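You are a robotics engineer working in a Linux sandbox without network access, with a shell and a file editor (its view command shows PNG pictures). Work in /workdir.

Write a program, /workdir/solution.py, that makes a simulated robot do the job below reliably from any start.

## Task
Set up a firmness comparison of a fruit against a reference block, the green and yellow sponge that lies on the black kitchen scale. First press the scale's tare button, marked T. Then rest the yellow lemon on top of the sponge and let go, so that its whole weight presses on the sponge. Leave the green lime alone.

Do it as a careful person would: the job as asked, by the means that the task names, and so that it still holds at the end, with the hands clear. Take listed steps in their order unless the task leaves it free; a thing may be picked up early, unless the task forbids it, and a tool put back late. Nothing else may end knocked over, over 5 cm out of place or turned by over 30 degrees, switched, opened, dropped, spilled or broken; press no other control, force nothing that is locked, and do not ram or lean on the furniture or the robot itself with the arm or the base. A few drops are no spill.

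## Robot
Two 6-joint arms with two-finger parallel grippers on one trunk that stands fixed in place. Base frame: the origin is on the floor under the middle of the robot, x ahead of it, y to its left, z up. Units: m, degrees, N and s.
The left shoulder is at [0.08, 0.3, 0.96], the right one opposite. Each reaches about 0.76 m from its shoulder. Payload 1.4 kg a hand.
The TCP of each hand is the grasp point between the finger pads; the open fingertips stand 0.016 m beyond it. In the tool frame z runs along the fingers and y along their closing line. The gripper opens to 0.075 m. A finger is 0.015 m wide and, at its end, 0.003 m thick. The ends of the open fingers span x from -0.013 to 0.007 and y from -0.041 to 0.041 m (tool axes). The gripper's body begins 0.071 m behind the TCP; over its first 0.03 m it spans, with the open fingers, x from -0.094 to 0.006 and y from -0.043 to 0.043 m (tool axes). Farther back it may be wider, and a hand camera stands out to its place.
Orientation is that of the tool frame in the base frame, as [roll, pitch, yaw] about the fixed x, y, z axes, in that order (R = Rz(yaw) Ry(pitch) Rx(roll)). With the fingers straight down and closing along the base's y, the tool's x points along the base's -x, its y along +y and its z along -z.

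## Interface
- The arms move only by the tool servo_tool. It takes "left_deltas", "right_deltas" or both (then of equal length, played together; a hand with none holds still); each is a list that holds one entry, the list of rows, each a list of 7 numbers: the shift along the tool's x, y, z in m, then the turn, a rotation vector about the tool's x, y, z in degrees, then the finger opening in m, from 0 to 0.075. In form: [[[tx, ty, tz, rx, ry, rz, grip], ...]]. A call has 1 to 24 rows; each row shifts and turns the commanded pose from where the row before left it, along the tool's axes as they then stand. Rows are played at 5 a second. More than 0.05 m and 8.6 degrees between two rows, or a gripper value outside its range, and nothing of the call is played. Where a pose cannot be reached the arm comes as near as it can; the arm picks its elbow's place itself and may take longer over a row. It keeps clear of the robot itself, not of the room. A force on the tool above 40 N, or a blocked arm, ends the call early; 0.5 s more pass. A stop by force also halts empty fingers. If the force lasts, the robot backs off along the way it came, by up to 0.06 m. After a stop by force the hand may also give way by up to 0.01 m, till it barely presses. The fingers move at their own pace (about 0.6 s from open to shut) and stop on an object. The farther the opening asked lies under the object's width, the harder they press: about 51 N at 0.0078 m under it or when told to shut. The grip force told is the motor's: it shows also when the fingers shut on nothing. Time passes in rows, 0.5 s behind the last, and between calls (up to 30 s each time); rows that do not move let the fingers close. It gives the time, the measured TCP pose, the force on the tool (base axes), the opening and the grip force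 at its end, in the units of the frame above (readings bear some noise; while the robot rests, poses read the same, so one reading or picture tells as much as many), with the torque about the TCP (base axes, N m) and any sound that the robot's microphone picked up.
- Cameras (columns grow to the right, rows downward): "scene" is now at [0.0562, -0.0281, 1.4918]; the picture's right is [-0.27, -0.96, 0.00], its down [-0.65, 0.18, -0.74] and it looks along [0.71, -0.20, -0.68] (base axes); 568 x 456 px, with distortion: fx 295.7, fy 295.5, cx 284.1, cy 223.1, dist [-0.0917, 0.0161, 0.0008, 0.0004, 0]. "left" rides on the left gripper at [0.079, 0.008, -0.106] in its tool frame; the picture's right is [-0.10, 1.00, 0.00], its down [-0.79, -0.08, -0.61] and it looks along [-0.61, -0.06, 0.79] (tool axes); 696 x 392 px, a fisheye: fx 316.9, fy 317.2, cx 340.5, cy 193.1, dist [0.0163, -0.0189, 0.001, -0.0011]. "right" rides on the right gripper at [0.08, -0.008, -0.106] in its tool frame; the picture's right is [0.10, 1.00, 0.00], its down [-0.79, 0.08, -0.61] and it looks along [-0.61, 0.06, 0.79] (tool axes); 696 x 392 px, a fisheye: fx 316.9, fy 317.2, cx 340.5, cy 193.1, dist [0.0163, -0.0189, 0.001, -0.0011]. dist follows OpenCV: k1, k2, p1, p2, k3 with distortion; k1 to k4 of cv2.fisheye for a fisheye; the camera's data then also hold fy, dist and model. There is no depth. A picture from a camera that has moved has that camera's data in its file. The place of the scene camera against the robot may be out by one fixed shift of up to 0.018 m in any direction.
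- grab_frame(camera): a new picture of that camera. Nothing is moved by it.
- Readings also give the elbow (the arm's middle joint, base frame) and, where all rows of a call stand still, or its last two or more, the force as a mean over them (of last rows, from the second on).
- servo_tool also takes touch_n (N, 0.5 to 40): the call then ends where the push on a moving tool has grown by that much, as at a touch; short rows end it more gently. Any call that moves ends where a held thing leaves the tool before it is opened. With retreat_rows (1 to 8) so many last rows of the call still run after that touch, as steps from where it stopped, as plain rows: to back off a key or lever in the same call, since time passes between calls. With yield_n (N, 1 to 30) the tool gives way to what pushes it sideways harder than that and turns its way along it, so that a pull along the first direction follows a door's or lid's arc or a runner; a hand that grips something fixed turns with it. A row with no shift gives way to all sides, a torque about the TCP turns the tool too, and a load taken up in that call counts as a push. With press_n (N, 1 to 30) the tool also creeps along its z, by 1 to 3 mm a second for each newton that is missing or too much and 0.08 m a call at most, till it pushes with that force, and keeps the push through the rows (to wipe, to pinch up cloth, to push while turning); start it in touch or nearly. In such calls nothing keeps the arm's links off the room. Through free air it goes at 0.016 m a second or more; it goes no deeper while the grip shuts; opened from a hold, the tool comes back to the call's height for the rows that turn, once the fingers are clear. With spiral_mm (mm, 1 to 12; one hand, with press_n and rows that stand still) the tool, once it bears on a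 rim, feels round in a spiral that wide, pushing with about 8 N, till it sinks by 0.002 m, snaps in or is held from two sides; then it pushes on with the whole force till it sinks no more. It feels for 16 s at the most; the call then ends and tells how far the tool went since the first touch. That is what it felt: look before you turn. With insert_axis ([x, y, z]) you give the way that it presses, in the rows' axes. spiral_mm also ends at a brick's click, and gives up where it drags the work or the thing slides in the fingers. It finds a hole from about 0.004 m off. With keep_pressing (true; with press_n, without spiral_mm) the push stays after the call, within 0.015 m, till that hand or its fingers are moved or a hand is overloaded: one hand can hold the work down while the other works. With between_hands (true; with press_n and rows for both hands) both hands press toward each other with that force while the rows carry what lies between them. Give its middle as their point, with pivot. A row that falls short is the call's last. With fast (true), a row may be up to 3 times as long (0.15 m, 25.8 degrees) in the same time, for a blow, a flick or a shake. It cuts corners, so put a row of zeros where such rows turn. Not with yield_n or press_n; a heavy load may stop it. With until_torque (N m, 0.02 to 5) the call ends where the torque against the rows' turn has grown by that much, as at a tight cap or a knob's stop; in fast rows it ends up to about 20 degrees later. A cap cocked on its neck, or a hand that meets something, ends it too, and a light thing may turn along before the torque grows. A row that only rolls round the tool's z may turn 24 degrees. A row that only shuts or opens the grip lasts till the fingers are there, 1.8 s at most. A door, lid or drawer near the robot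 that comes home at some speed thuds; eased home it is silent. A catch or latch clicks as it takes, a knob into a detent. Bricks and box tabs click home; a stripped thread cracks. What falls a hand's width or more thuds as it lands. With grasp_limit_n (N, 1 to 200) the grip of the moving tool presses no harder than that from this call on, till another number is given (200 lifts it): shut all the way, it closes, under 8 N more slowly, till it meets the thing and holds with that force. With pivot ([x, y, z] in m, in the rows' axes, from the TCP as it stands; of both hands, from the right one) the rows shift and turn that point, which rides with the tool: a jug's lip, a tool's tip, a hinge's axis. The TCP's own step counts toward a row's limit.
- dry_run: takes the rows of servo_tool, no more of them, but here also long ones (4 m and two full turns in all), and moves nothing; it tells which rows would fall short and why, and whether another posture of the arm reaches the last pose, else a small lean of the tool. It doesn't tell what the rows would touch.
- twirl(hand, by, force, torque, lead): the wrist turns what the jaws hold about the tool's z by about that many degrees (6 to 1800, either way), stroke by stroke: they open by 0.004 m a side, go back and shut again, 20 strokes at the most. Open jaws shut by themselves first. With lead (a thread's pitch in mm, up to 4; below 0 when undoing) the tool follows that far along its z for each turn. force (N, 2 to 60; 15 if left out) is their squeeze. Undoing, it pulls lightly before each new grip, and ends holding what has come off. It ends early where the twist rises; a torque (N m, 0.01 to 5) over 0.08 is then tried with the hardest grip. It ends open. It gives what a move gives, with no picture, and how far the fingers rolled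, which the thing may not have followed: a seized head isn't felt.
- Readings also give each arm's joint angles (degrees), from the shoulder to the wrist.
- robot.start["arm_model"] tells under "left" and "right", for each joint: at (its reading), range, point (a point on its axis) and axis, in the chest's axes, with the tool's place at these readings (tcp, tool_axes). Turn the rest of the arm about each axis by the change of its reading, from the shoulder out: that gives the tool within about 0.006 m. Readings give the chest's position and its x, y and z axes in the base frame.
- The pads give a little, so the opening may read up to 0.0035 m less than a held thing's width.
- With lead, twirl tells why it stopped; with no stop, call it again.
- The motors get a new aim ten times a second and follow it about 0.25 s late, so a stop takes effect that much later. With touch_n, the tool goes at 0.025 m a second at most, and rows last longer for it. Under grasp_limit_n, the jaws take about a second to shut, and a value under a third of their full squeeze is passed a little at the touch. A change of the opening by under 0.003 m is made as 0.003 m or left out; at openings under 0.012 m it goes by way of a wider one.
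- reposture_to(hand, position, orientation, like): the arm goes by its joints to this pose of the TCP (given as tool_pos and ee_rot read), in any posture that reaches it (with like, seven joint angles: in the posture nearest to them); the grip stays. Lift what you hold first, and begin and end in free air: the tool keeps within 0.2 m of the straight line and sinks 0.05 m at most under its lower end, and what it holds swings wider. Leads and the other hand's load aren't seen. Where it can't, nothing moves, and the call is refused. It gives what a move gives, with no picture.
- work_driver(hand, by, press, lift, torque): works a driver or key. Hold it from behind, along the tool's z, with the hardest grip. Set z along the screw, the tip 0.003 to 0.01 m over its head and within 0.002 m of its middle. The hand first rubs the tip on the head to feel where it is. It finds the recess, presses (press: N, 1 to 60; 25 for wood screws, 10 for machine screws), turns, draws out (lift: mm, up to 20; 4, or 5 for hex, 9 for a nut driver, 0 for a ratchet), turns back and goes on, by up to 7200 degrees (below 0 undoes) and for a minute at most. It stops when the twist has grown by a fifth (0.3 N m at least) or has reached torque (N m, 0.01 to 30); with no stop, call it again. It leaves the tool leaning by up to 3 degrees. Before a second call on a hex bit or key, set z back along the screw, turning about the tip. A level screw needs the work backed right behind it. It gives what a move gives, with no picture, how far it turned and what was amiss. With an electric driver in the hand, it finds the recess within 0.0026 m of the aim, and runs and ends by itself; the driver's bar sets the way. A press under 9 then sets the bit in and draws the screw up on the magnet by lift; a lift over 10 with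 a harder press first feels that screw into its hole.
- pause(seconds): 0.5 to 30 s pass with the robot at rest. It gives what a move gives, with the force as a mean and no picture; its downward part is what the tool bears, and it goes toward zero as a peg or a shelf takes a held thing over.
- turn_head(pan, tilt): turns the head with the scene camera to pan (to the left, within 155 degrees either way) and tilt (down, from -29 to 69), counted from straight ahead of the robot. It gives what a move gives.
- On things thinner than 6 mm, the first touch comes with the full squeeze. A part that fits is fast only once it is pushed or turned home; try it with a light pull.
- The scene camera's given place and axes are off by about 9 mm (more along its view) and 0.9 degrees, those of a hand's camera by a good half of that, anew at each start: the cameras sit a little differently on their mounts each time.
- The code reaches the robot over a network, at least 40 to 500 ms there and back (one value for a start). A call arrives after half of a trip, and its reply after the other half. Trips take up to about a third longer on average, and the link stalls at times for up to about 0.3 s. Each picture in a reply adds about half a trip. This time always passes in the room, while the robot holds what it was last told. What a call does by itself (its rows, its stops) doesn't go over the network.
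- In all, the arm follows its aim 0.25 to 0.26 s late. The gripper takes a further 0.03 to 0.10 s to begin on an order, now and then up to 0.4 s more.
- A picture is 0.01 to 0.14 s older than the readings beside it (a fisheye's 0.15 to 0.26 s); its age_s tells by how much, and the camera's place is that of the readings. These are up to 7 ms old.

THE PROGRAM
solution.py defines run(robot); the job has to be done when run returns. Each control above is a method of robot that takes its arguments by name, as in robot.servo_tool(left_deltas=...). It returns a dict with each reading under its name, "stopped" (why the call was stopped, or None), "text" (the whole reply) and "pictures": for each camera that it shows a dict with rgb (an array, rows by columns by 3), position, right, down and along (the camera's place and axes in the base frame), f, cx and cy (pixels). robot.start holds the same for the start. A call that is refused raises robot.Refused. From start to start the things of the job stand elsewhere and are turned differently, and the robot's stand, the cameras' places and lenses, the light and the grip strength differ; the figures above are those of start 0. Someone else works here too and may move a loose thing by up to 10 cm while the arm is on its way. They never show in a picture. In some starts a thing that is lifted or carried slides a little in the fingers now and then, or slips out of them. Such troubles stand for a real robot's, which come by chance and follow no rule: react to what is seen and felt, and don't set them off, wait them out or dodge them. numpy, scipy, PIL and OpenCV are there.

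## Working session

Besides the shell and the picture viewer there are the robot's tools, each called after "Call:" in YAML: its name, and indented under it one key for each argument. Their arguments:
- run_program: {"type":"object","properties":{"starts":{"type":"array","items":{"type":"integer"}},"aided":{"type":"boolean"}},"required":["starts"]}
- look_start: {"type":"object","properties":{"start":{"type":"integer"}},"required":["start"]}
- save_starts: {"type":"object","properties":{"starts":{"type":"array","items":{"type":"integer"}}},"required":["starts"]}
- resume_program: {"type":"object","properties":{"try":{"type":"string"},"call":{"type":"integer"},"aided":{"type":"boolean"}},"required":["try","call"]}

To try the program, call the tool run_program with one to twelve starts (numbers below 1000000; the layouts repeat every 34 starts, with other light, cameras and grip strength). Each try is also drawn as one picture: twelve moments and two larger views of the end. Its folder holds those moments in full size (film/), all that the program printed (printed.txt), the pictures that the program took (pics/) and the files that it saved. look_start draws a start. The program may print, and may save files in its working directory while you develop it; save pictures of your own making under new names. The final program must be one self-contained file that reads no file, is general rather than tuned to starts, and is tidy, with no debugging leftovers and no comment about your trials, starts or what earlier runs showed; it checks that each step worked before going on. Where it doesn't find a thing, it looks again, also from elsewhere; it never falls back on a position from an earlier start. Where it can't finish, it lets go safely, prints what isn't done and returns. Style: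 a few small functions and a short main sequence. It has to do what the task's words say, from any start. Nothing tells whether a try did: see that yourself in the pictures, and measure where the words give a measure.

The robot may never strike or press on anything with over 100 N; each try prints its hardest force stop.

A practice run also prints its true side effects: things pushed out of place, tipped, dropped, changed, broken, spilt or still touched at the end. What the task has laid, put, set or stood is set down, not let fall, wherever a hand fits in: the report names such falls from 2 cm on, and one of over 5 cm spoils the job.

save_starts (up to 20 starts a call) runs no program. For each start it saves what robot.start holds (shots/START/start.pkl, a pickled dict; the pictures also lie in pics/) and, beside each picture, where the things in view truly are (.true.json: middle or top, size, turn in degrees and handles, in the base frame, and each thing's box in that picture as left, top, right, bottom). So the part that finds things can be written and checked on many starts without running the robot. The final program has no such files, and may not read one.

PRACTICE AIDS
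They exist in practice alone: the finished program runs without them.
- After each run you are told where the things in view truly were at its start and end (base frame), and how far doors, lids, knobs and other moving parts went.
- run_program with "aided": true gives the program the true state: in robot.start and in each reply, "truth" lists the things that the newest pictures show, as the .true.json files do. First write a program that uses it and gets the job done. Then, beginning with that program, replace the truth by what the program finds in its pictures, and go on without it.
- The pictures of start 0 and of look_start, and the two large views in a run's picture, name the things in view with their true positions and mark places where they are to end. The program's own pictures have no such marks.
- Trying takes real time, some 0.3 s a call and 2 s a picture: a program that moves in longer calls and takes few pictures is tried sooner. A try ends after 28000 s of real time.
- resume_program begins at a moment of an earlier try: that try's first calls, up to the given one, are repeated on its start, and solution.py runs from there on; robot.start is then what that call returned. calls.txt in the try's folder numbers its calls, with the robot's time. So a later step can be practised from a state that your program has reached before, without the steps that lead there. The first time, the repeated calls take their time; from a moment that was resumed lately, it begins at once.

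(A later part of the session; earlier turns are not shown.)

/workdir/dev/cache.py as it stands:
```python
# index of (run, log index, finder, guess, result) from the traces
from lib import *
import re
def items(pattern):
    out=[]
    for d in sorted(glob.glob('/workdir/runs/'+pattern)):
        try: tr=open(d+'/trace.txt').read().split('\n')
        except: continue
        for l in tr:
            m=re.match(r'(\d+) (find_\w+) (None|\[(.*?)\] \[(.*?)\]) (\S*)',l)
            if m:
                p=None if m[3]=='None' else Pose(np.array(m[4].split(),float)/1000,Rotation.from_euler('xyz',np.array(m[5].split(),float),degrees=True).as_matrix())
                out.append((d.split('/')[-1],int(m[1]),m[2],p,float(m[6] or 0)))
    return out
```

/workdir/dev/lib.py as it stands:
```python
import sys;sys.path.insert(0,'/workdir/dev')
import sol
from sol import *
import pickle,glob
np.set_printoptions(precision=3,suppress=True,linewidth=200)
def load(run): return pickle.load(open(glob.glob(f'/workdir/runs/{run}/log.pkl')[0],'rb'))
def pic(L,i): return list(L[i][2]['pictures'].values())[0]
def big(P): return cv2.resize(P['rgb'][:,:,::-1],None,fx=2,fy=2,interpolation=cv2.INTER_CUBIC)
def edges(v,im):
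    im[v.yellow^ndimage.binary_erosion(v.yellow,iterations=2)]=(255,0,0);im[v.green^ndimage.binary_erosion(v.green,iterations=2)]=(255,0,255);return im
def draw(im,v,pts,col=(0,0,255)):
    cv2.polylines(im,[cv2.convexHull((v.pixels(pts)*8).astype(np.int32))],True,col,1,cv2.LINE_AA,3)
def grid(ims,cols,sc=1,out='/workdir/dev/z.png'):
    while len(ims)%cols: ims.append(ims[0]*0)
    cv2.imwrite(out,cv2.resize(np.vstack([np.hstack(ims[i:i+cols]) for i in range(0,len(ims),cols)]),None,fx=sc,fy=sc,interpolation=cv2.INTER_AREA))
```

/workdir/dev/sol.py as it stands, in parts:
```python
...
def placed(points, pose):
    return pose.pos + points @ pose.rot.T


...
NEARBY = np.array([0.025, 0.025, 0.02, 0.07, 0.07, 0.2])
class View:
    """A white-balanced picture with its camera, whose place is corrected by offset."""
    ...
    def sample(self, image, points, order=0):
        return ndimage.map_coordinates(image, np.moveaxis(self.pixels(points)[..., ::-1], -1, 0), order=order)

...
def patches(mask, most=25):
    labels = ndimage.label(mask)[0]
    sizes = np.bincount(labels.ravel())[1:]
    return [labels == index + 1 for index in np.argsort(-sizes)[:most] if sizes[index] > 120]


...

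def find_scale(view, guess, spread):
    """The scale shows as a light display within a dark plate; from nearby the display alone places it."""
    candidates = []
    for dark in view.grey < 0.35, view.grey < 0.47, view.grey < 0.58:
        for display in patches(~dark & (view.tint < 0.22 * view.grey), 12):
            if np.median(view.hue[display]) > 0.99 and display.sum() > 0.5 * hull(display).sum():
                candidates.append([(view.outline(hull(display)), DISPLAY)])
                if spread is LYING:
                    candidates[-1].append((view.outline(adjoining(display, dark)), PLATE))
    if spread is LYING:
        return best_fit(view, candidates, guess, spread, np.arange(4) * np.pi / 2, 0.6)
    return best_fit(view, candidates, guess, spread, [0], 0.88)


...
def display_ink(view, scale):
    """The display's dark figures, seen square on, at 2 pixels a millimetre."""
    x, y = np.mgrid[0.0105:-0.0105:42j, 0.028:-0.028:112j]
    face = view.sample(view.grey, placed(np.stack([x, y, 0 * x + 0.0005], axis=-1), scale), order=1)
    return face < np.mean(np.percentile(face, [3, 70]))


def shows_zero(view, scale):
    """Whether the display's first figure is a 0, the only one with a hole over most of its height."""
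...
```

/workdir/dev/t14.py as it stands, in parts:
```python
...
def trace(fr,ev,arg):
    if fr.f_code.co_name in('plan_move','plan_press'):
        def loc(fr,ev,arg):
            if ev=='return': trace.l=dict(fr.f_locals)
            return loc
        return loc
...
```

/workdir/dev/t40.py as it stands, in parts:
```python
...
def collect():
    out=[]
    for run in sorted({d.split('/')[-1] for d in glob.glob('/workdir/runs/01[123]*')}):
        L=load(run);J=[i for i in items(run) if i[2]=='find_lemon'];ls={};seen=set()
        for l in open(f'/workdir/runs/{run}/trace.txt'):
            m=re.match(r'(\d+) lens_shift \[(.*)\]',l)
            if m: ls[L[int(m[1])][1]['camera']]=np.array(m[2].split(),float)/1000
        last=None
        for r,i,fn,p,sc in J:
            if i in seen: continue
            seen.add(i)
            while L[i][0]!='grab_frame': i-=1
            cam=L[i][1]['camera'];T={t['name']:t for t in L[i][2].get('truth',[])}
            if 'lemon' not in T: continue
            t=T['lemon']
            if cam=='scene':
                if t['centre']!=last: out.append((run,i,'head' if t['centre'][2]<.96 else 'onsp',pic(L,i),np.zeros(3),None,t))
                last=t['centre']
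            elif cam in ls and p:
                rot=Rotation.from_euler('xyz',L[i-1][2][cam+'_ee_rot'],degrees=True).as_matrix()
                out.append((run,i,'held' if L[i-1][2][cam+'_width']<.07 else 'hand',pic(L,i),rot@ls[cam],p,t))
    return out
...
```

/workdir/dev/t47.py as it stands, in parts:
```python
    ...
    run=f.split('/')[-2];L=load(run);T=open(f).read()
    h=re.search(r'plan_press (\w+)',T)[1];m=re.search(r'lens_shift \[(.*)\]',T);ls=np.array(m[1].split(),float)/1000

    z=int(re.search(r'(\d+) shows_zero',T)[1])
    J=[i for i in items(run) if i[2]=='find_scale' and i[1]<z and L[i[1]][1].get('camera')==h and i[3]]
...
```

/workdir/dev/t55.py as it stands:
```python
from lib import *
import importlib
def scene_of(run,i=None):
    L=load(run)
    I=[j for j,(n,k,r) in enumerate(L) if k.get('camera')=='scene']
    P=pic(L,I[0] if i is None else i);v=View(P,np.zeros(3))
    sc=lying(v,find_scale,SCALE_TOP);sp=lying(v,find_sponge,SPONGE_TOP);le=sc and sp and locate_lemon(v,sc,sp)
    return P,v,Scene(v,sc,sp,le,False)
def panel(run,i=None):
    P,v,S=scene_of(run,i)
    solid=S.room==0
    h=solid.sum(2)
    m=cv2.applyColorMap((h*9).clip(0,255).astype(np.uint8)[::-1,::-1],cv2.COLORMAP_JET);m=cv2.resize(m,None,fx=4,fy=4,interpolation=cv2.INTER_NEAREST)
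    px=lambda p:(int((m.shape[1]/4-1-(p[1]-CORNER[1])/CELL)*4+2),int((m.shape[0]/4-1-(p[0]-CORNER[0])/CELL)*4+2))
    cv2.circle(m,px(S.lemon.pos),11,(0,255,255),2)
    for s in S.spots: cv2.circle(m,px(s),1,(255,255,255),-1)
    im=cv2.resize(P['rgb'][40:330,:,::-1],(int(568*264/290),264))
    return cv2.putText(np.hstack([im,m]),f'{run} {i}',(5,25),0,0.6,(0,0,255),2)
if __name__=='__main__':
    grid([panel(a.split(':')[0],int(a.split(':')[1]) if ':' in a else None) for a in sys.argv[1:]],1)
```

Call:
run_program:
  starts: [10201,10241,10277,10313,10348,10384,10419,10454,10489,10525,10561,10596]

```text
start 10201: the program ran to its end; ended at 147 s after 68 calls; force stops 0; side effects: none; picture: runs/028_start10201/film.png
truly, at the start (base frame, m): kitchen scale tare button middle [0.531, 0.104, 0.929], slid to -0.0 (shut 0.0, open 0.002); lemon middle [0.428, -0.12, 0.938]; sponge middle [0.635, 0.159, 0.944]; lime middle [0.507, 0.319, 0.933]; measuring jug middle [0.51, -0.365, 0.982], turned -90.0 degrees; kitchen scale middle [0.617, 0.159, 0.919], turned -90.0 degrees; top sink run drawer middle [0.624, 0.055, 0.787], slid to 0.0 (shut 0.0, open 0.475); kettle switch middle [0.649, -0.553, 0.948], turned to 0.0 degrees (shut 0.0, open 14.0); right sink run cupboard door middle [0.426, -0.495, 0.515], turned to 0.0 degrees (shut 0.0, open 94.0); kettle base middle [0.721, -0.468, 0.921], turned -70.0 degrees
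truly, at the end (base frame, m): kitchen scale tare button middle [0.531, 0.104, 0.929], slid to -0.0 (shut 0.0, open 0.002); lemon middle [0.634, 0.161, 0.986]; sponge middle [0.635, 0.159, 0.944]; measuring jug middle [0.51, -0.365, 0.982], turned -90.0 degrees; lime middle [0.507, 0.319, 0.933]
truly, parts that move: kitchen scale tare button slides from 0 (shut) to 2 (open) mm: -0 at the start, -0 to 2 on the way, -0 at the end; top sink run drawer slides from 0 (shut) to 475 (open) mm: 0 at the start, 0 to 0 on the way, 0 at the end; kettle switch turns from 0 (shut) to 14 (open) degrees: 0 at the start, 0 to 0 on the way, 0 at the end; right sink run cupboard door turns from 0 (shut) to 94 (open) degrees: 0 at the start, 0 to 0 on the way, 0 at the end; second sink run drawer slides from 0 (shut) to 475 (open) mm: 0 at the start, 0 to 0 on the way, 0 at the end
Done: the scale is tared, the lemon rests on the sponge and the display shows its weight.

start 10241: the program ran to its end; ended at 132 s after 68 calls; force stops 0; side effects: none; picture: runs/028_start10241/film.png
truly, at the start (base frame, m): kitchen scale tare button middle [0.481, -0.007, 0.929], slid to -0.0 (shut 0.0, open 0.002); lemon middle [0.59, -0.136, 0.938]; sponge middle [0.585, 0.048, 0.944]; lime middle [0.457, 0.208, 0.933]; measuring jug middle [0.46, -0.365, 0.982], turned -90.0 degrees; kettle switch middle [0.599, -0.553, 0.948], turned to 0.0 degrees (shut 0.0, open 14.0); kitchen scale middle [0.567, 0.048, 0.919], turned -90.0 degrees; kettle lid middle [0.673, -0.471, 1.125], turned to -0.0 degrees (shut 0.0, open 82.0); top sink run drawer middle [0.574, 0.055, 0.787], slid to 0.0 (shut 0.0, open 0.475); kettle middle [0.682, -0.498, 1.024], turned -70.0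 degrees; kettle base middle [0.671, -0.468, 0.921], turned -70.0 degrees
truly, at the end (base frame, m): kitchen scale tare button middle [0.481, -0.007, 0.929], slid to -0.0 (shut 0.0, open 0.002); lemon middle [0.594, 0.045, 0.986]; sponge middle [0.585, 0.048, 0.944]; measuring jug middle [0.46, -0.365, 0.982], turned -90.0 degrees; kettle switch middle [0.599, -0.553, 0.948], turned to 0.0 degrees (shut 0.0, open 14.0); kettle lid middle [0.673, -0.471, 1.125], turned to -0.0 degrees (shut 0.0, open 82.0); lime middle [0.457, 0.208, 0.933]
truly, parts that move: kitchen scale tare button slides from 0 (shut) to 2 (open) mm: -0 at the start, -0 to 1.1 on the way, -0 at the end; kettle switch turns from 0 (shut) to 14 (open) degrees: 0 at the start, 0 to 0 on the way, 0 at the end; kettle lid turns from 0 (shut) to 82 (open) degrees: -0 at the start, -0 to -0 on the way, -0 at the end; top sink run drawer slides from 0 (shut) to 475 (open) mm: 0 at the start, 0 to 0 on the way, 0 at the end; second sink run drawer slides from 0 (shut) to 475 (open) mm: 0 at the start, 0 to 0 on the way, 0 at the end
Done: the scale is tared, the lemon rests on the sponge and the display shows its weight.

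start 10277: the program ran to its end; ended at 129 s after 70 calls; force stops 0; side effects: none; picture: runs/028_start10277/film.png
truly, at the start (base frame, m): kitchen scale tare button middle [0.481, 0.141, 0.929], slid to -0.0 (shut 0.0, open 0.002); lemon middle [0.554, -0.025, 0.938]; sponge middle [0.585, 0.196, 0.944]; lime middle [0.457, 0.356, 0.933]; measuring jug middle [0.46, -0.365, 0.982], turned -90.0 degrees; kitchen scale middle [0.567, 0.196, 0.919], turned -90.0 degrees; kettle switch middle [0.599, -0.553, 0.948], turned to 0.0 degrees (shut 0.0, open 14.0); top sink run drawer middle [0.574, 0.055, 0.787], slid to 0.0 (shut 0.0, open 0.475); kettle lid middle [0.673, -0.471, 1.125], turned to -0.0 degrees (shut 0.0, open 82.0); kettle middle [0.682, -0.498, 1.024], turned -70.0 degrees
truly, at the end (base frame, m): kitchen scale tare button middle [0.481, 0.141, 0.929], slid to -0.0 (shut 0.0, open 0.002); lemon middle [0.59, 0.196, 0.987]; sponge middle [0.585, 0.196, 0.944]; measuring jug middle [0.46, -0.365, 0.982], turned -90.0 degrees; lime middle [0.457, 0.356, 0.933]; kettle switch middle [0.599, -0.553, 0.948], turned to 0.0 degrees (shut 0.0, open 14.0); kettle lid middle [0.673, -0.471, 1.125], turned to -0.0 degrees (shut 0.0, open 82.0)
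truly, parts that move: kitchen scale tare button slides from 0 (shut) to 2 (open) mm: -0 at the start, -0 to 2 on the way, -0 at the end; kettle switch turns from 0 (shut) to 14 (open) degrees: 0 at the start, 0 to 0 on the way, 0 at the end; top sink run drawer slides from 0 (shut) to 475 (open) mm: 0 at the start, 0 to 0 on the way, 0 at the end; kettle lid turns from 0 (shut) to 82 (open) degrees: -0 at the start, -0 to -0 on the way, -0 at the end; second sink run drawer slides from 0 (shut) to 475 (open) mm: 0 at the start, 0 to 0 on the way, 0 at the end
Done: the scale is tared, the lemon rests on the sponge and the display shows its weight.

start 10313: the program ran to its end; ended at 358 s after 202 calls; force stops 0; side effects: none; picture: runs/028_start10313/film.png
truly, at the start (base frame, m): kitchen scale tare button middle [0.496, 0.06, 0.929], slid to -0.0 (shut 0.0, open 0.002); lemon middle [0.474, -0.142, 0.938]; sponge middle [0.6, 0.115, 0.944]; lime middle [0.472, 0.275, 0.933]; measuring jug middle [0.51, -0.365, 0.982], turned -90.0 degrees; kitchen scale middle [0.582, 0.115, 0.919], turned -90.0 degrees; top sink run drawer middle [0.624, 0.055, 0.787], slid to 0.0 (shut 0.0, open 0.475); kettle switch middle [0.649, -0.553, 0.948], turned to 0.0 degrees (shut 0.0, open 14.0); right sink run cupboard door middle [0.426, -0.495, 0.515], turned to 0.0 degrees (shut 0.0, open 94.0)
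truly, at the end (base frame, m): kitchen scale tare button middle [0.496, 0.06, 0.929], slid to -0.0 (shut 0.0, open 0.002); lemon middle [0.598, 0.113, 0.987]; sponge middle [0.6, 0.115, 0.944]; measuring jug middle [0.51, -0.365, 0.982], turned -90.0 degrees; lime middle [0.472, 0.275, 0.933]
truly, parts that move: kitchen scale tare button slides from 0 (shut) to 2 (open) mm: -0 at the start, -0 to 2 on the way, -0 at the end; top sink run drawer slides from 0 (shut) to 475 (open) mm: 0 at the start, 0 to 0 on the way, 0 at the end; kettle switch turns from 0 (shut) to 14 (open) degrees: 0 at the start, 0 to 0 on the way, 0 at the end; right sink run cupboard door turns from 0 (shut) to 94 (open) degrees: 0 at the start, 0 to 0 on the way, 0 at the end; second sink run drawer slides from 0 (shut) to 475 (open) mm: 0 at the start, 0 to 0 on the way, 0 at the end; kettle lid turns from 0 (shut) to 82 (open) degrees: -0 at the start, -0 to -0 on the way, -0 at the end; third sink run drawer slides from 0 (shut) to 475 (open) mm: 0 at the start, 0 to 0 on the way, 0 at the end
Looking afresh: the display does not read 0.
Looking afresh: the display does not read 0.
Looking afresh: the display does not read 0.
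Looking afresh: the display does not read 0.
Done: the scale is tared, the lemon rests on the sponge and the display shows its weight.

start 10348: the program ran to its end; ended at 226 s after 108 calls; force stops 0; side effects: none; picture: runs/028_start10348/film.png
truly, at the start (base frame, m): kitchen scale tare button middle [0.531, 0.074, 0.929], slid to -0.0 (shut 0.0, open 0.002); lemon middle [0.434, -0.123, 0.938]; sponge middle [0.635, 0.129, 0.944]; lime middle [0.507, 0.289, 0.933]; measuring jug middle [0.51, -0.415, 0.982], turned -90.0 degrees; kitchen scale middle [0.617, 0.129, 0.919], turned -90.0 degrees; top sink run drawer middle [0.624, 0.005, 0.787], slid to 0.0 (shut 0.0, open 0.475)
truly, at the end (base frame, m): kitchen scale tare button middle [0.531, 0.074, 0.929], slid to -0.0 (shut 0.0, open 0.002); lemon middle [0.634, 0.13, 0.987]; sponge middle [0.634, 0.129, 0.944]; measuring jug middle [0.51, -0.415, 0.982], turned -90.0 degrees; lime middle [0.507, 0.289, 0.933]
truly, parts that move: kitchen scale tare button slides from 0 (shut) to 2 (open) mm: -0 at the start, -0 to 2 on the way, -0 at the end; top sink run drawer slides from 0 (shut) to 475 (open) mm: 0 at the start, 0 to 0 on the way, 0 at the end; second sink run drawer slides from 0 (shut) to 475 (open) mm: 0 at the start, 0 to 0 on the way, 0 at the end
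Done: the scale is tared, the lemon rests on the sponge and the display shows its weight.

start 10384: the program ran to its end; ended at 297 s after 163 calls; force stops 0; side effects: none; picture: runs/028_start10384/film.png
truly, at the start (base frame, m): kitchen scale tare button middle [0.481, 0.067, 0.929], slid to -0.0 (shut 0.0, open 0.002); lemon middle [0.543, -0.16, 0.938]; sponge middle [0.585, 0.122, 0.944]; lime middle [0.457, 0.282, 0.933]; measuring jug middle [0.46, -0.415, 0.982], turned -90.0 degrees; kitchen scale middle [0.567, 0.122, 0.919], turned -90.0 degrees; kettle switch middle [0.599, -0.603, 0.948], turned to 0.0 degrees (shut 0.0, open 14.0); kettle lid middle [0.673, -0.521, 1.125], turned to -0.0 degrees (shut 0.0, open 82.0); kettle middle [0.682, -0.548, 1.024], turned -70.0 degrees
truly, at the end (base frame, m): kitchen scale tare button middle [0.481, 0.067, 0.929], slid to -0.0 (shut 0.0, open 0.002); lemon middle [0.586, 0.124, 0.987]; sponge middle [0.585, 0.122, 0.944]; measuring jug middle [0.46, -0.415, 0.982], turned -90.0 degrees; lime middle [0.457, 0.282, 0.933]; kettle switch middle [0.599, -0.603, 0.948], turned to 0.0 degrees (shut 0.0, open 14.0); kettle lid middle [0.673, -0.521, 1.125], turned to -0.0 degrees (shut 0.0, open 82.0)
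truly, parts that move: kitchen scale tare button slides from 0 (shut) to 2 (open) mm: -0 at the start, -0 to 1.4 on the way, -0 at the end; kettle switch turns from 0 (shut) to 14 (open) degrees: 0 at the start, 0 to 0 on the way, 0 at the end; kettle lid turns from 0 (shut) to 82 (open) degrees: -0 at the start, -0 to -0 on the way, -0 at the end; top sink run drawer slides from 0 (shut) to 475 (open) mm: 0 at the start, 0 to 0 on the way, 0 at the end; second sink run drawer slides from 0 (shut) to 475 (open) mm: 0 at the start, 0 to 0 on the way, 0 at the end
Done: the scale is tared, the lemon rests on the sponge and the display shows its weight.

start 10419: the program ran to its end; ended at 128 s after 78 calls; force stops 0; side effects: none; picture: runs/028_start10419/film.png
truly, at the start (base frame, m): kitchen scale tare button middle [0.531, -0.034, 0.929], slid to -0.0 (shut 0.0, open 0.002); lemon middle [0.441, -0.198, 0.938]; sponge middle [0.635, 0.021, 0.944]; measuring jug middle [0.51, -0.365, 0.982], turned -90.0 degrees; lime middle [0.507, 0.181, 0.933]; top sink run drawer middle [0.624, 0.055, 0.787], slid to 0.0 (shut 0.0, open 0.475); kitchen scale middle [0.617, 0.021, 0.919], turned -90.0 degrees; kettle switch middle [0.649, -0.553, 0.948], turned to 0.0 degrees (shut 0.0, open 14.0); right sink run cupboard door middle [0.426, -0.495, 0.515], turned to 0.0 degrees (shut 0.0, open 94.0); kettle base middle [0.721, -0.468, 0.921], turned -70.0 degrees
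truly, at the end (base frame, m): kitchen scale tare button middle [0.531, -0.034, 0.929], slid to -0.0 (shut 0.0, open 0.002); lemon middle [0.636, 0.019, 0.986]; sponge middle [0.635, 0.021, 0.944]; measuring jug middle [0.51, -0.365, 0.982], turned -90.0 degrees
truly, parts that move: kitchen scale tare button slides from 0 (shut) to 2 (open) mm: -0 at the start, -0 to 1.8 on the way, -0 at the end; top sink run drawer slides from 0 (shut) to 475 (open) mm: 0 at the start, 0 to 0 on the way, 0 at the end; kettle switch turns from 0 (shut) to 14 (open) degrees: 0 at the start, 0 to 0 on the way, 0 at the end; right sink run cupboard door turns from 0 (shut) to 94 (open) degrees: 0 at the start, 0 to 0 on the way, 0 at the end; second sink run drawer slides from 0 (shut) to 475 (open) mm: 0 at the start, 0 to 0 on the way, 0 at the end; kettle lid turns from 0 (shut) to 82 (open) degrees: -0 at the start, -0 to -0 on the way, -0 at the end
Done: the scale is tared, the lemon rests on the sponge and the display shows its weight.

start 10454: the program ran to its end; ended at 142 s after 67 calls; force stops 0; side effects: none; picture: runs/028_start10454/film.png
truly, at the start (base frame, m): kitchen scale tare button middle [0.481, -0.02, 0.929], slid to -0.0 (shut 0.0, open 0.002); lemon middle [0.528, -0.157, 0.938]; sponge middle [0.585, 0.035, 0.944]; lime middle [0.457, 0.195, 0.933]; measuring jug middle [0.46, -0.365, 0.982], turned -90.0 degrees; kettle switch middle [0.599, -0.553, 0.948], turned to 0.0 degrees (shut 0.0, open 14.0); kitchen scale middle [0.567, 0.035, 0.919], turned -90.0 degrees; top sink run drawer middle [0.574, 0.055, 0.787], slid to 0.0 (shut 0.0, open 0.475); kettle lid middle [0.673, -0.471, 1.125], turned to -0.0 degrees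 (shut 0.0, open 82.0); kettle middle [0.682, -0.498, 1.024], turned -70.0 degrees
truly, at the end (base frame, m): kitchen scale tare button middle [0.481, -0.02, 0.929], slid to -0.0 (shut 0.0, open 0.002); lemon middle [0.581, 0.037, 0.987]; sponge middle [0.586, 0.035, 0.944]; measuring jug middle [0.46, -0.365, 0.982], turned -90.0 degrees; lime middle [0.457, 0.195, 0.933]; kettle switch middle [0.599, -0.553, 0.948], turned to 0.0 degrees (shut 0.0, open 14.0); kettle lid middle [0.673, -0.471, 1.125], turned to -0.0 degrees (shut 0.0, open 82.0)
truly, parts that move: kitchen scale tare button slides from 0 (shut) to 2 (open) mm: -0 at the start, -0 to 2 on the way, -0 at the end; kettle switch turns from 0 (shut) to 14 (open) degrees: 0 at the start, 0 to 0 on the way, 0 at the end; top sink run drawer slides from 0 (shut) to 475 (open) mm: 0 at the start, 0 to 0 on the way, 0 at the end; kettle lid turns from 0 (shut) to 82 (open) degrees: -0 at the start, -0 to -0 on the way, -0 at the end; second sink run drawer slides from 0 (shut) to 475 (open) mm: 0 at the start, 0 to 0 on the way, 0 at the end
Done: the scale is tared, the lemon rests on the sponge and the display shows its weight.

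start 10489: the program ran to its end; ended at 117 s after 67 calls; force stops 0; side effects: none; picture: runs/028_start10489/film.png
truly, at the start (base frame, m): kitchen scale tare button middle [0.481, 0.151, 0.929], slid to -0.0 (shut 0.0, open 0.002); lemon middle [0.583, 0.004, 0.938]; sponge middle [0.585, 0.206, 0.944]; lime middle [0.457, 0.366, 0.933]; measuring jug middle [0.46, -0.315, 0.982], turned -90.0 degrees; kitchen scale middle [0.567, 0.206, 0.919], turned -90.0 degrees; kettle switch middle [0.599, -0.503, 0.948], turned to 0.0 degrees (shut 0.0, open 14.0); top sink run drawer middle [0.574, 0.105, 0.787], slid to 0.0 (shut 0.0, open 0.475); kettle middle [0.682, -0.448, 1.024], turned -70.0 degrees; kettle lid middle [0.673, -0.421, 1.125], turned to -0.0 degrees (shut 0.0, open 82.0)
truly, at the end (base frame, m): kitchen scale tare button middle [0.481, 0.151, 0.929], slid to -0.0 (shut 0.0, open 0.002); lemon middle [0.587, 0.207, 0.987]; sponge middle [0.585, 0.206, 0.944]; measuring jug middle [0.46, -0.315, 0.982], turned -90.0 degrees; lime middle [0.457, 0.366, 0.933]; kettle switch middle [0.599, -0.503, 0.948], turned to 0.0 degrees (shut 0.0, open 14.0); kettle lid middle [0.673, -0.421, 1.125], turned to -0.0 degrees (shut 0.0, open 82.0)
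truly, parts that move: kitchen scale tare button slides from 0 (shut) to 2 (open) mm: -0 at the start, -0 to 1.5 on the way, -0 at the end; kettle switch turns from 0 (shut) to 14 (open) degrees: 0 at the start, 0 to 0 on the way, 0 at the end; top sink run drawer slides from 0 (shut) to 475 (open) mm: 0 at the start, 0 to 0 on the way, 0 at the end; kettle lid turns from 0 (shut) to 82 (open) degrees: -0 at the start, -0 to -0 on the way, -0 at the end; second sink run drawer slides from 0 (shut) to 475 (open) mm: 0 at the start, 0 to 0 on the way, 0 at the end
Done: the scale is tared, the lemon rests on the sponge and the display shows its weight.

start 10525: the program ran to its end; ended at 123 s after 74 calls; force stops 0; side effects: none; picture: runs/028_start10525/film.png
truly, at the start (base frame, m): kitchen scale tare button middle [0.481, 0.07, 0.929], slid to -0.0 (shut 0.0, open 0.002); lemon middle [0.464, -0.089, 0.938]; sponge middle [0.585, 0.125, 0.944]; lime middle [0.457, 0.285, 0.933]; measuring jug middle [0.46, -0.315, 0.982], turned -90.0 degrees; kitchen scale middle [0.567, 0.125, 0.919], turned -90.0 degrees; kettle switch middle [0.599, -0.503, 0.948], turned to 0.0 degrees (shut 0.0, open 14.0); top sink run drawer middle [0.574, 0.105, 0.787], slid to 0.0 (shut 0.0, open 0.475); kettle middle [0.682, -0.448, 1.024], turned -70.0 degrees; kettle lid middle [0.673, -0.421, 1.125], turned to -0.0 degrees (shut 0.0, open 82.0); kettle base middle [0.671, -0.418, 0.921], turned -70.0 degrees
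truly, at the end (base frame, m): kitchen scale tare button middle [0.481, 0.07, 0.929], slid to -0.0 (shut 0.0, open 0.002); lemon middle [0.581, 0.129, 0.986]; sponge middle [0.586, 0.124, 0.944]; measuring jug middle [0.46, -0.315, 0.982], turned -90.0 degrees; lime middle [0.457, 0.285, 0.933]; kettle switch middle [0.599, -0.503, 0.948], turned to 0.0 degrees (shut 0.0, open 14.0); kettle lid middle [0.673, -0.421, 1.125], turned to -0.0 degrees (shut 0.0, open 82.0)
truly, parts that move: kitchen scale tare button slides from 0 (shut) to 2 (open) mm: -0 at the start, -0 to 2 on the way, -0 at the end; kettle switch turns from 0 (shut) to 14 (open) degrees: 0 at the start, 0 to 0 on the way, 0 at the end; top sink run drawer slides from 0 (shut) to 475 (open) mm: 0 at the start, 0 to 0 on the way, 0 at the end; kettle lid turns from 0 (shut) to 82 (open) degrees: -0 at the start, -0 to -0 on the way, -0 at the end; second sink run drawer slides from 0 (shut) to 475 (open) mm: 0 at the start, 0 to 0 on the way, 0 at the end
Done: the scale is tared, the lemon rests on the sponge and the display shows its weight.

start 10561: the program ran to its end; ended at 143 s after 77 calls; force stops 0; side effects: none; picture: runs/028_start10561/film.png
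truly, at the start (base frame, m): kitchen scale tare button middle [0.444, 0.06, 0.929], slid to -0.0 (shut 0.0, open 0.002); lemon middle [0.508, -0.141, 0.938]; sponge middle [0.548, 0.115, 0.944]; lime middle [0.443, 0.275, 0.933]; measuring jug middle [0.51, -0.365, 0.982], turned -90.0 degrees; kitchen scale middle [0.53, 0.115, 0.919], turned -90.0 degrees; top sink run drawer middle [0.624, 0.055, 0.787], slid to 0.0 (shut 0.0, open 0.475); kettle switch middle [0.649, -0.553, 0.948], turned to 0.0 degrees (shut 0.0, open 14.0); right sink run cupboard door middle [0.426, -0.495, 0.515], turned to 0.0 degrees (shut 0.0, open 94.0); kettle base middle [0.721, -0.468, 0.921], turned -70.0 degrees
truly, at the end (base frame, m): kitchen scale tare button middle [0.444, 0.06, 0.929], slid to -0.0 (shut 0.0, open 0.002); lemon middle [0.549, 0.12, 0.987]; sponge middle [0.548, 0.115, 0.944]; lime middle [0.443, 0.275, 0.933]; measuring jug middle [0.51, -0.365, 0.982], turned -90.0 degrees
truly, parts that move: kitchen scale tare button slides from 0 (shut) to 2 (open) mm: -0 at the start, -0 to 1.7 on the way, -0 at the end; top sink run drawer slides from 0 (shut) to 475 (open) mm: 0 at the start, 0 to 0 on the way, 0 at the end; kettle switch turns from 0 (shut) to 14 (open) degrees: 0 at the start, 0 to 0 on the way, 0 at the end; right sink run cupboard door turns from 0 (shut) to 94 (open) degrees: 0 at the start, 0 to 0 on the way, 0 at the end; second sink run drawer slides from 0 (shut) to 475 (open) mm: 0 at the start, 0 to 0 on the way, 0 at the end; kettle lid turns from 0 (shut) to 82 (open) degrees: -0 at the start, -0 to -0 on the way, -0 at the end
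Done: the scale is tared, the lemon rests on the sponge and the display shows its weight.

start 10596: the program ran to its end; ended at 133 s after 69 calls; force stops 0; side effects: none; picture: runs/028_start10596/film.png
truly, at the start (base frame, m): kitchen scale tare button middle [0.443, 0.01, 0.929], slid to -0.0 (shut 0.0, open 0.002); lemon middle [0.466, -0.226, 0.938]; sponge middle [0.547, 0.065, 0.944]; lime middle [0.419, 0.225, 0.933]; measuring jug middle [0.51, -0.415, 0.982], turned -90.0 degrees; kitchen scale middle [0.529, 0.065, 0.919], turned -90.0 degrees; top sink run drawer middle [0.624, 0.005, 0.787], slid to 0.0 (shut 0.0, open 0.475); orange middle [0.723, -0.147, 0.953]
truly, at the end (base frame, m): kitchen scale tare button middle [0.443, 0.01, 0.929], slid to -0.0 (shut 0.0, open 0.002); lemon middle [0.544, 0.067, 0.987]; sponge middle [0.547, 0.065, 0.944]; measuring jug middle [0.51, -0.415, 0.982], turned -90.0 degrees; lime middle [0.419, 0.225, 0.933]
truly, parts that move: kitchen scale tare button slides from 0 (shut) to 2 (open) mm: -0 at the start, -0 to 2 on the way, -0 at the end; top sink run drawer slides from 0 (shut) to 475 (open) mm: 0 at the start, 0 to 0 on the way, 0 at the end; second sink run drawer slides from 0 (shut) to 475 (open) mm: 0 at the start, 0 to 0 on the way, 0 at the end; kettle lid turns from 0 (shut) to 82 (open) degrees: -0 at the start, -0 to -0 on the way, -0 at the end; kettle switch turns from 0 (shut) to 14 (open) degrees: 0 at the start, 0 to 0 on the way, 0 at the end
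Done: the scale is tared, the lemon rests on the sponge and the display shows its weight.
```

```bash
cd /workdir/dev; grep -E "plan_press|click|shows_zero|lens_shift" ../runs/028_start10313/trace.txt | cut -c1-120; cat > t57.py <<'E'
from lib import *
from cache import items
import re
run=sys.argv[1];L=load(run);T=open(f'/workdir/runs/{run}/trace.txt').read()
h=re.search(r'plan_press (\w+)',T)[1];ls=np.array(re.search(r'lens_shift \[(.*)\]',T)[1].split(),float)/1000
I={i[1]:i[3] for i in items(run) if i[2]=='find_scale'}
ims=[]
for z in map(int,re.findall(r'(\d+) shows_zero',T)):
    r=L[z-1][2];R=Rotation.from_euler('xyz',r[h+'_ee_rot'],degrees=True).as_matrix()
    v=View(pic(L,z),R@ls);s=find_scale(v,I[z],NEARBY)
    x, y = np.mgrid[0.0105:-0.0105:42j, 0.028:-0.028:112j]
    face = v.sample(v.grey, placed(np.stack([x, y, 0 * x + 0.0005], axis=-1), s), order=1)
    ink=display_ink(v,s)
    f=np.vstack([(face*255).clip(0,255),~ink*255]).astype(np.uint8)
    f=cv2.cvtColor(cv2.resize(f,(522,392),interpolation=cv2.INTER_NEAREST),cv2.COLOR_GRAY2BGR)
    ims.append(np.hstack([pic(L,z)['rgb'][:,:,::-1],f]));print(z,shows_zero(v,s),[p.sum() for p in patches(ink)])
grid(ims[:3]+ims[-1:],1,0.9)
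E
python t57.py 028_start10313
```

```text
8 plan_press left (-40, 34) 
15 lens_shift [-7.8 -1.3  6.8] 
25    [text] 40.7 ['heard: click']
28 shows_zero False 
34 plan_press left (-55, 38) 
49    [text] 86.3 ['heard: click']
52 shows_zero False 
58 plan_press left (-55, 38) 
77    [text] 133.2 ['heard: click']
80 shows_zero False 
86 plan_press left (-55, 38) 
101    [text] 177.5 ['heard: click']
104 shows_zero False 
110 plan_press left (-20, 30) 
127    [text] 222.5 ['heard: click']
130 shows_zero True 
145 lens_shift [ 3.3  6.9 -6.1] 
28 False [np.int64(395), np.int64(329), np.int64(180)]
52 False [np.int64(764), np.int64(375), np.int64(312)]
80 False [np.int64(776), np.int64(375), np.int64(310)]
104 False [np.int64(1183), np.int64(399)]
130 True [np.int64(417), np.int64(356)]
```

View /workdir/dev/z.png

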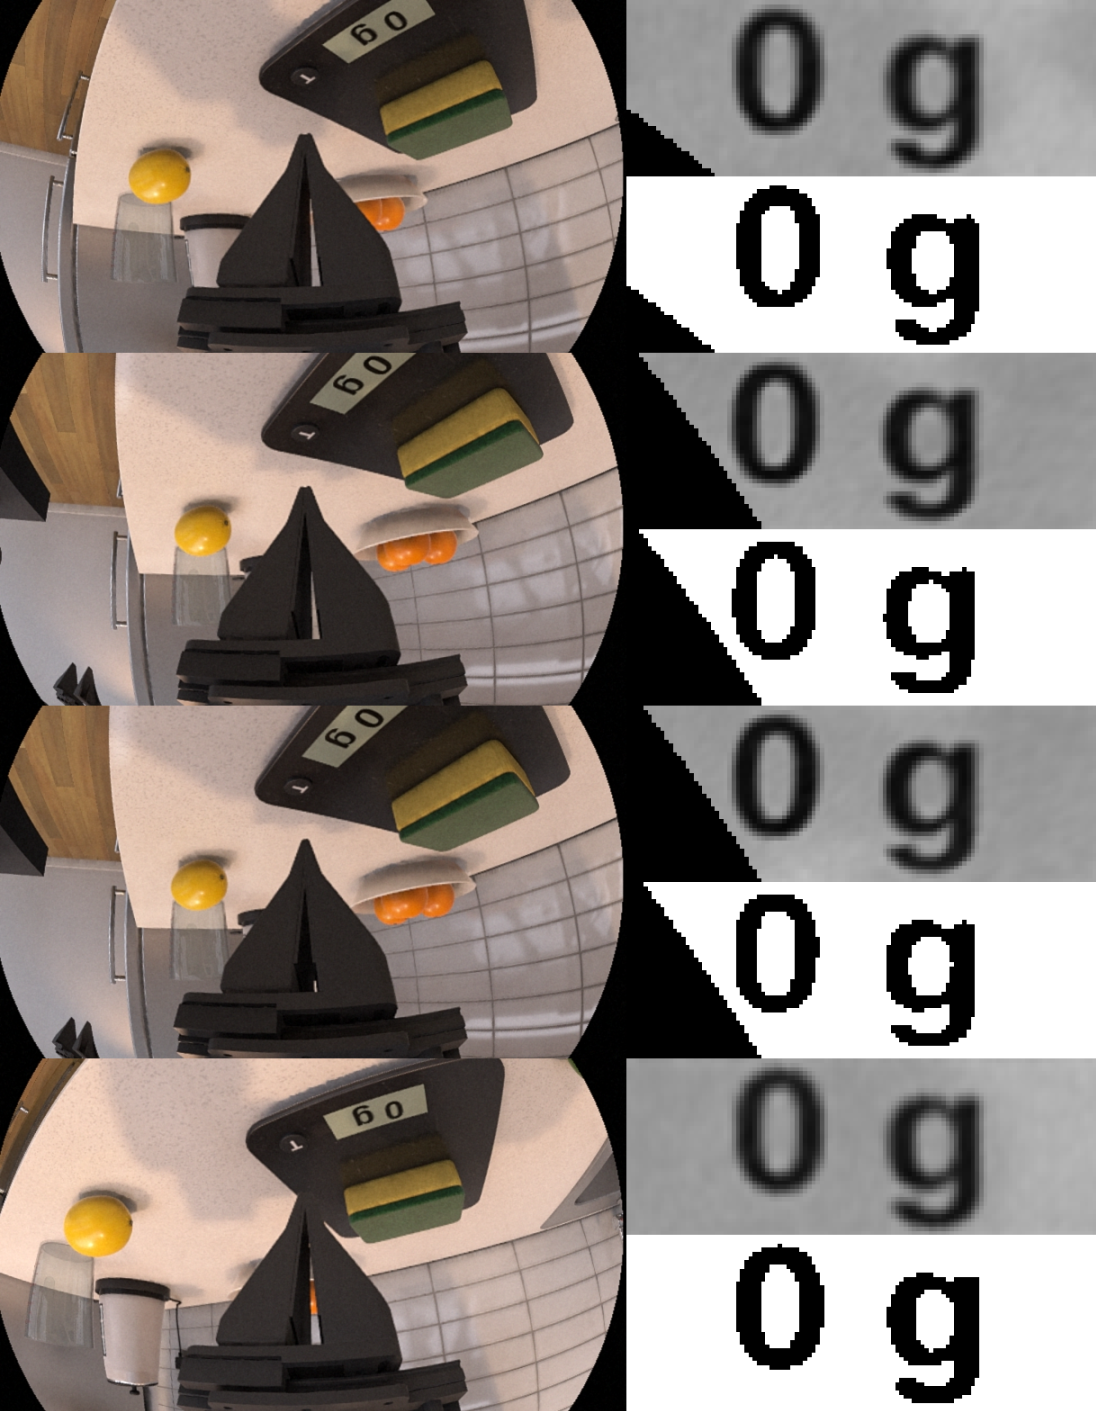

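```bash
cd /workdir/dev; python t55.py 028_start10313:8 028_start10313:34 028_start10313:110 026_start108:8; grep -h plan_press ../runs/02[2-8]*/trace.txt | awk '{print $3,$4,$5}' | sort | uniq -c | sort -rn | tr '\n' ';'
```

```text
     17 left (0, 26);      9 left (-5, 34);      6 left (-5, 30);      4 left (0, 34);      4 left (-10, 34);      3 right (10, 34);      3 right (10, 26);      3 right (0, 30);      3 left (-55, 38);      3 left (-5, 26);      2 right (10, 30);      2 left (5, 34);      2 left (0, 38);      2 left (0, 30);      1 right (5, 34);      1 right (25, 30);      1 right (20, 38);      1 right (20, 34);      1 right (0, 34);      1 left (-50, 46);      1 left (-5, 50);      1 left (-40, 34);      1 left (-30, 34);      1 left (-20, 34);      1 left (-20, 30);      1 left (-15, 34);      1 left (-10, 38);      1 left (-10, 30);      1 left (-10, 26);
```

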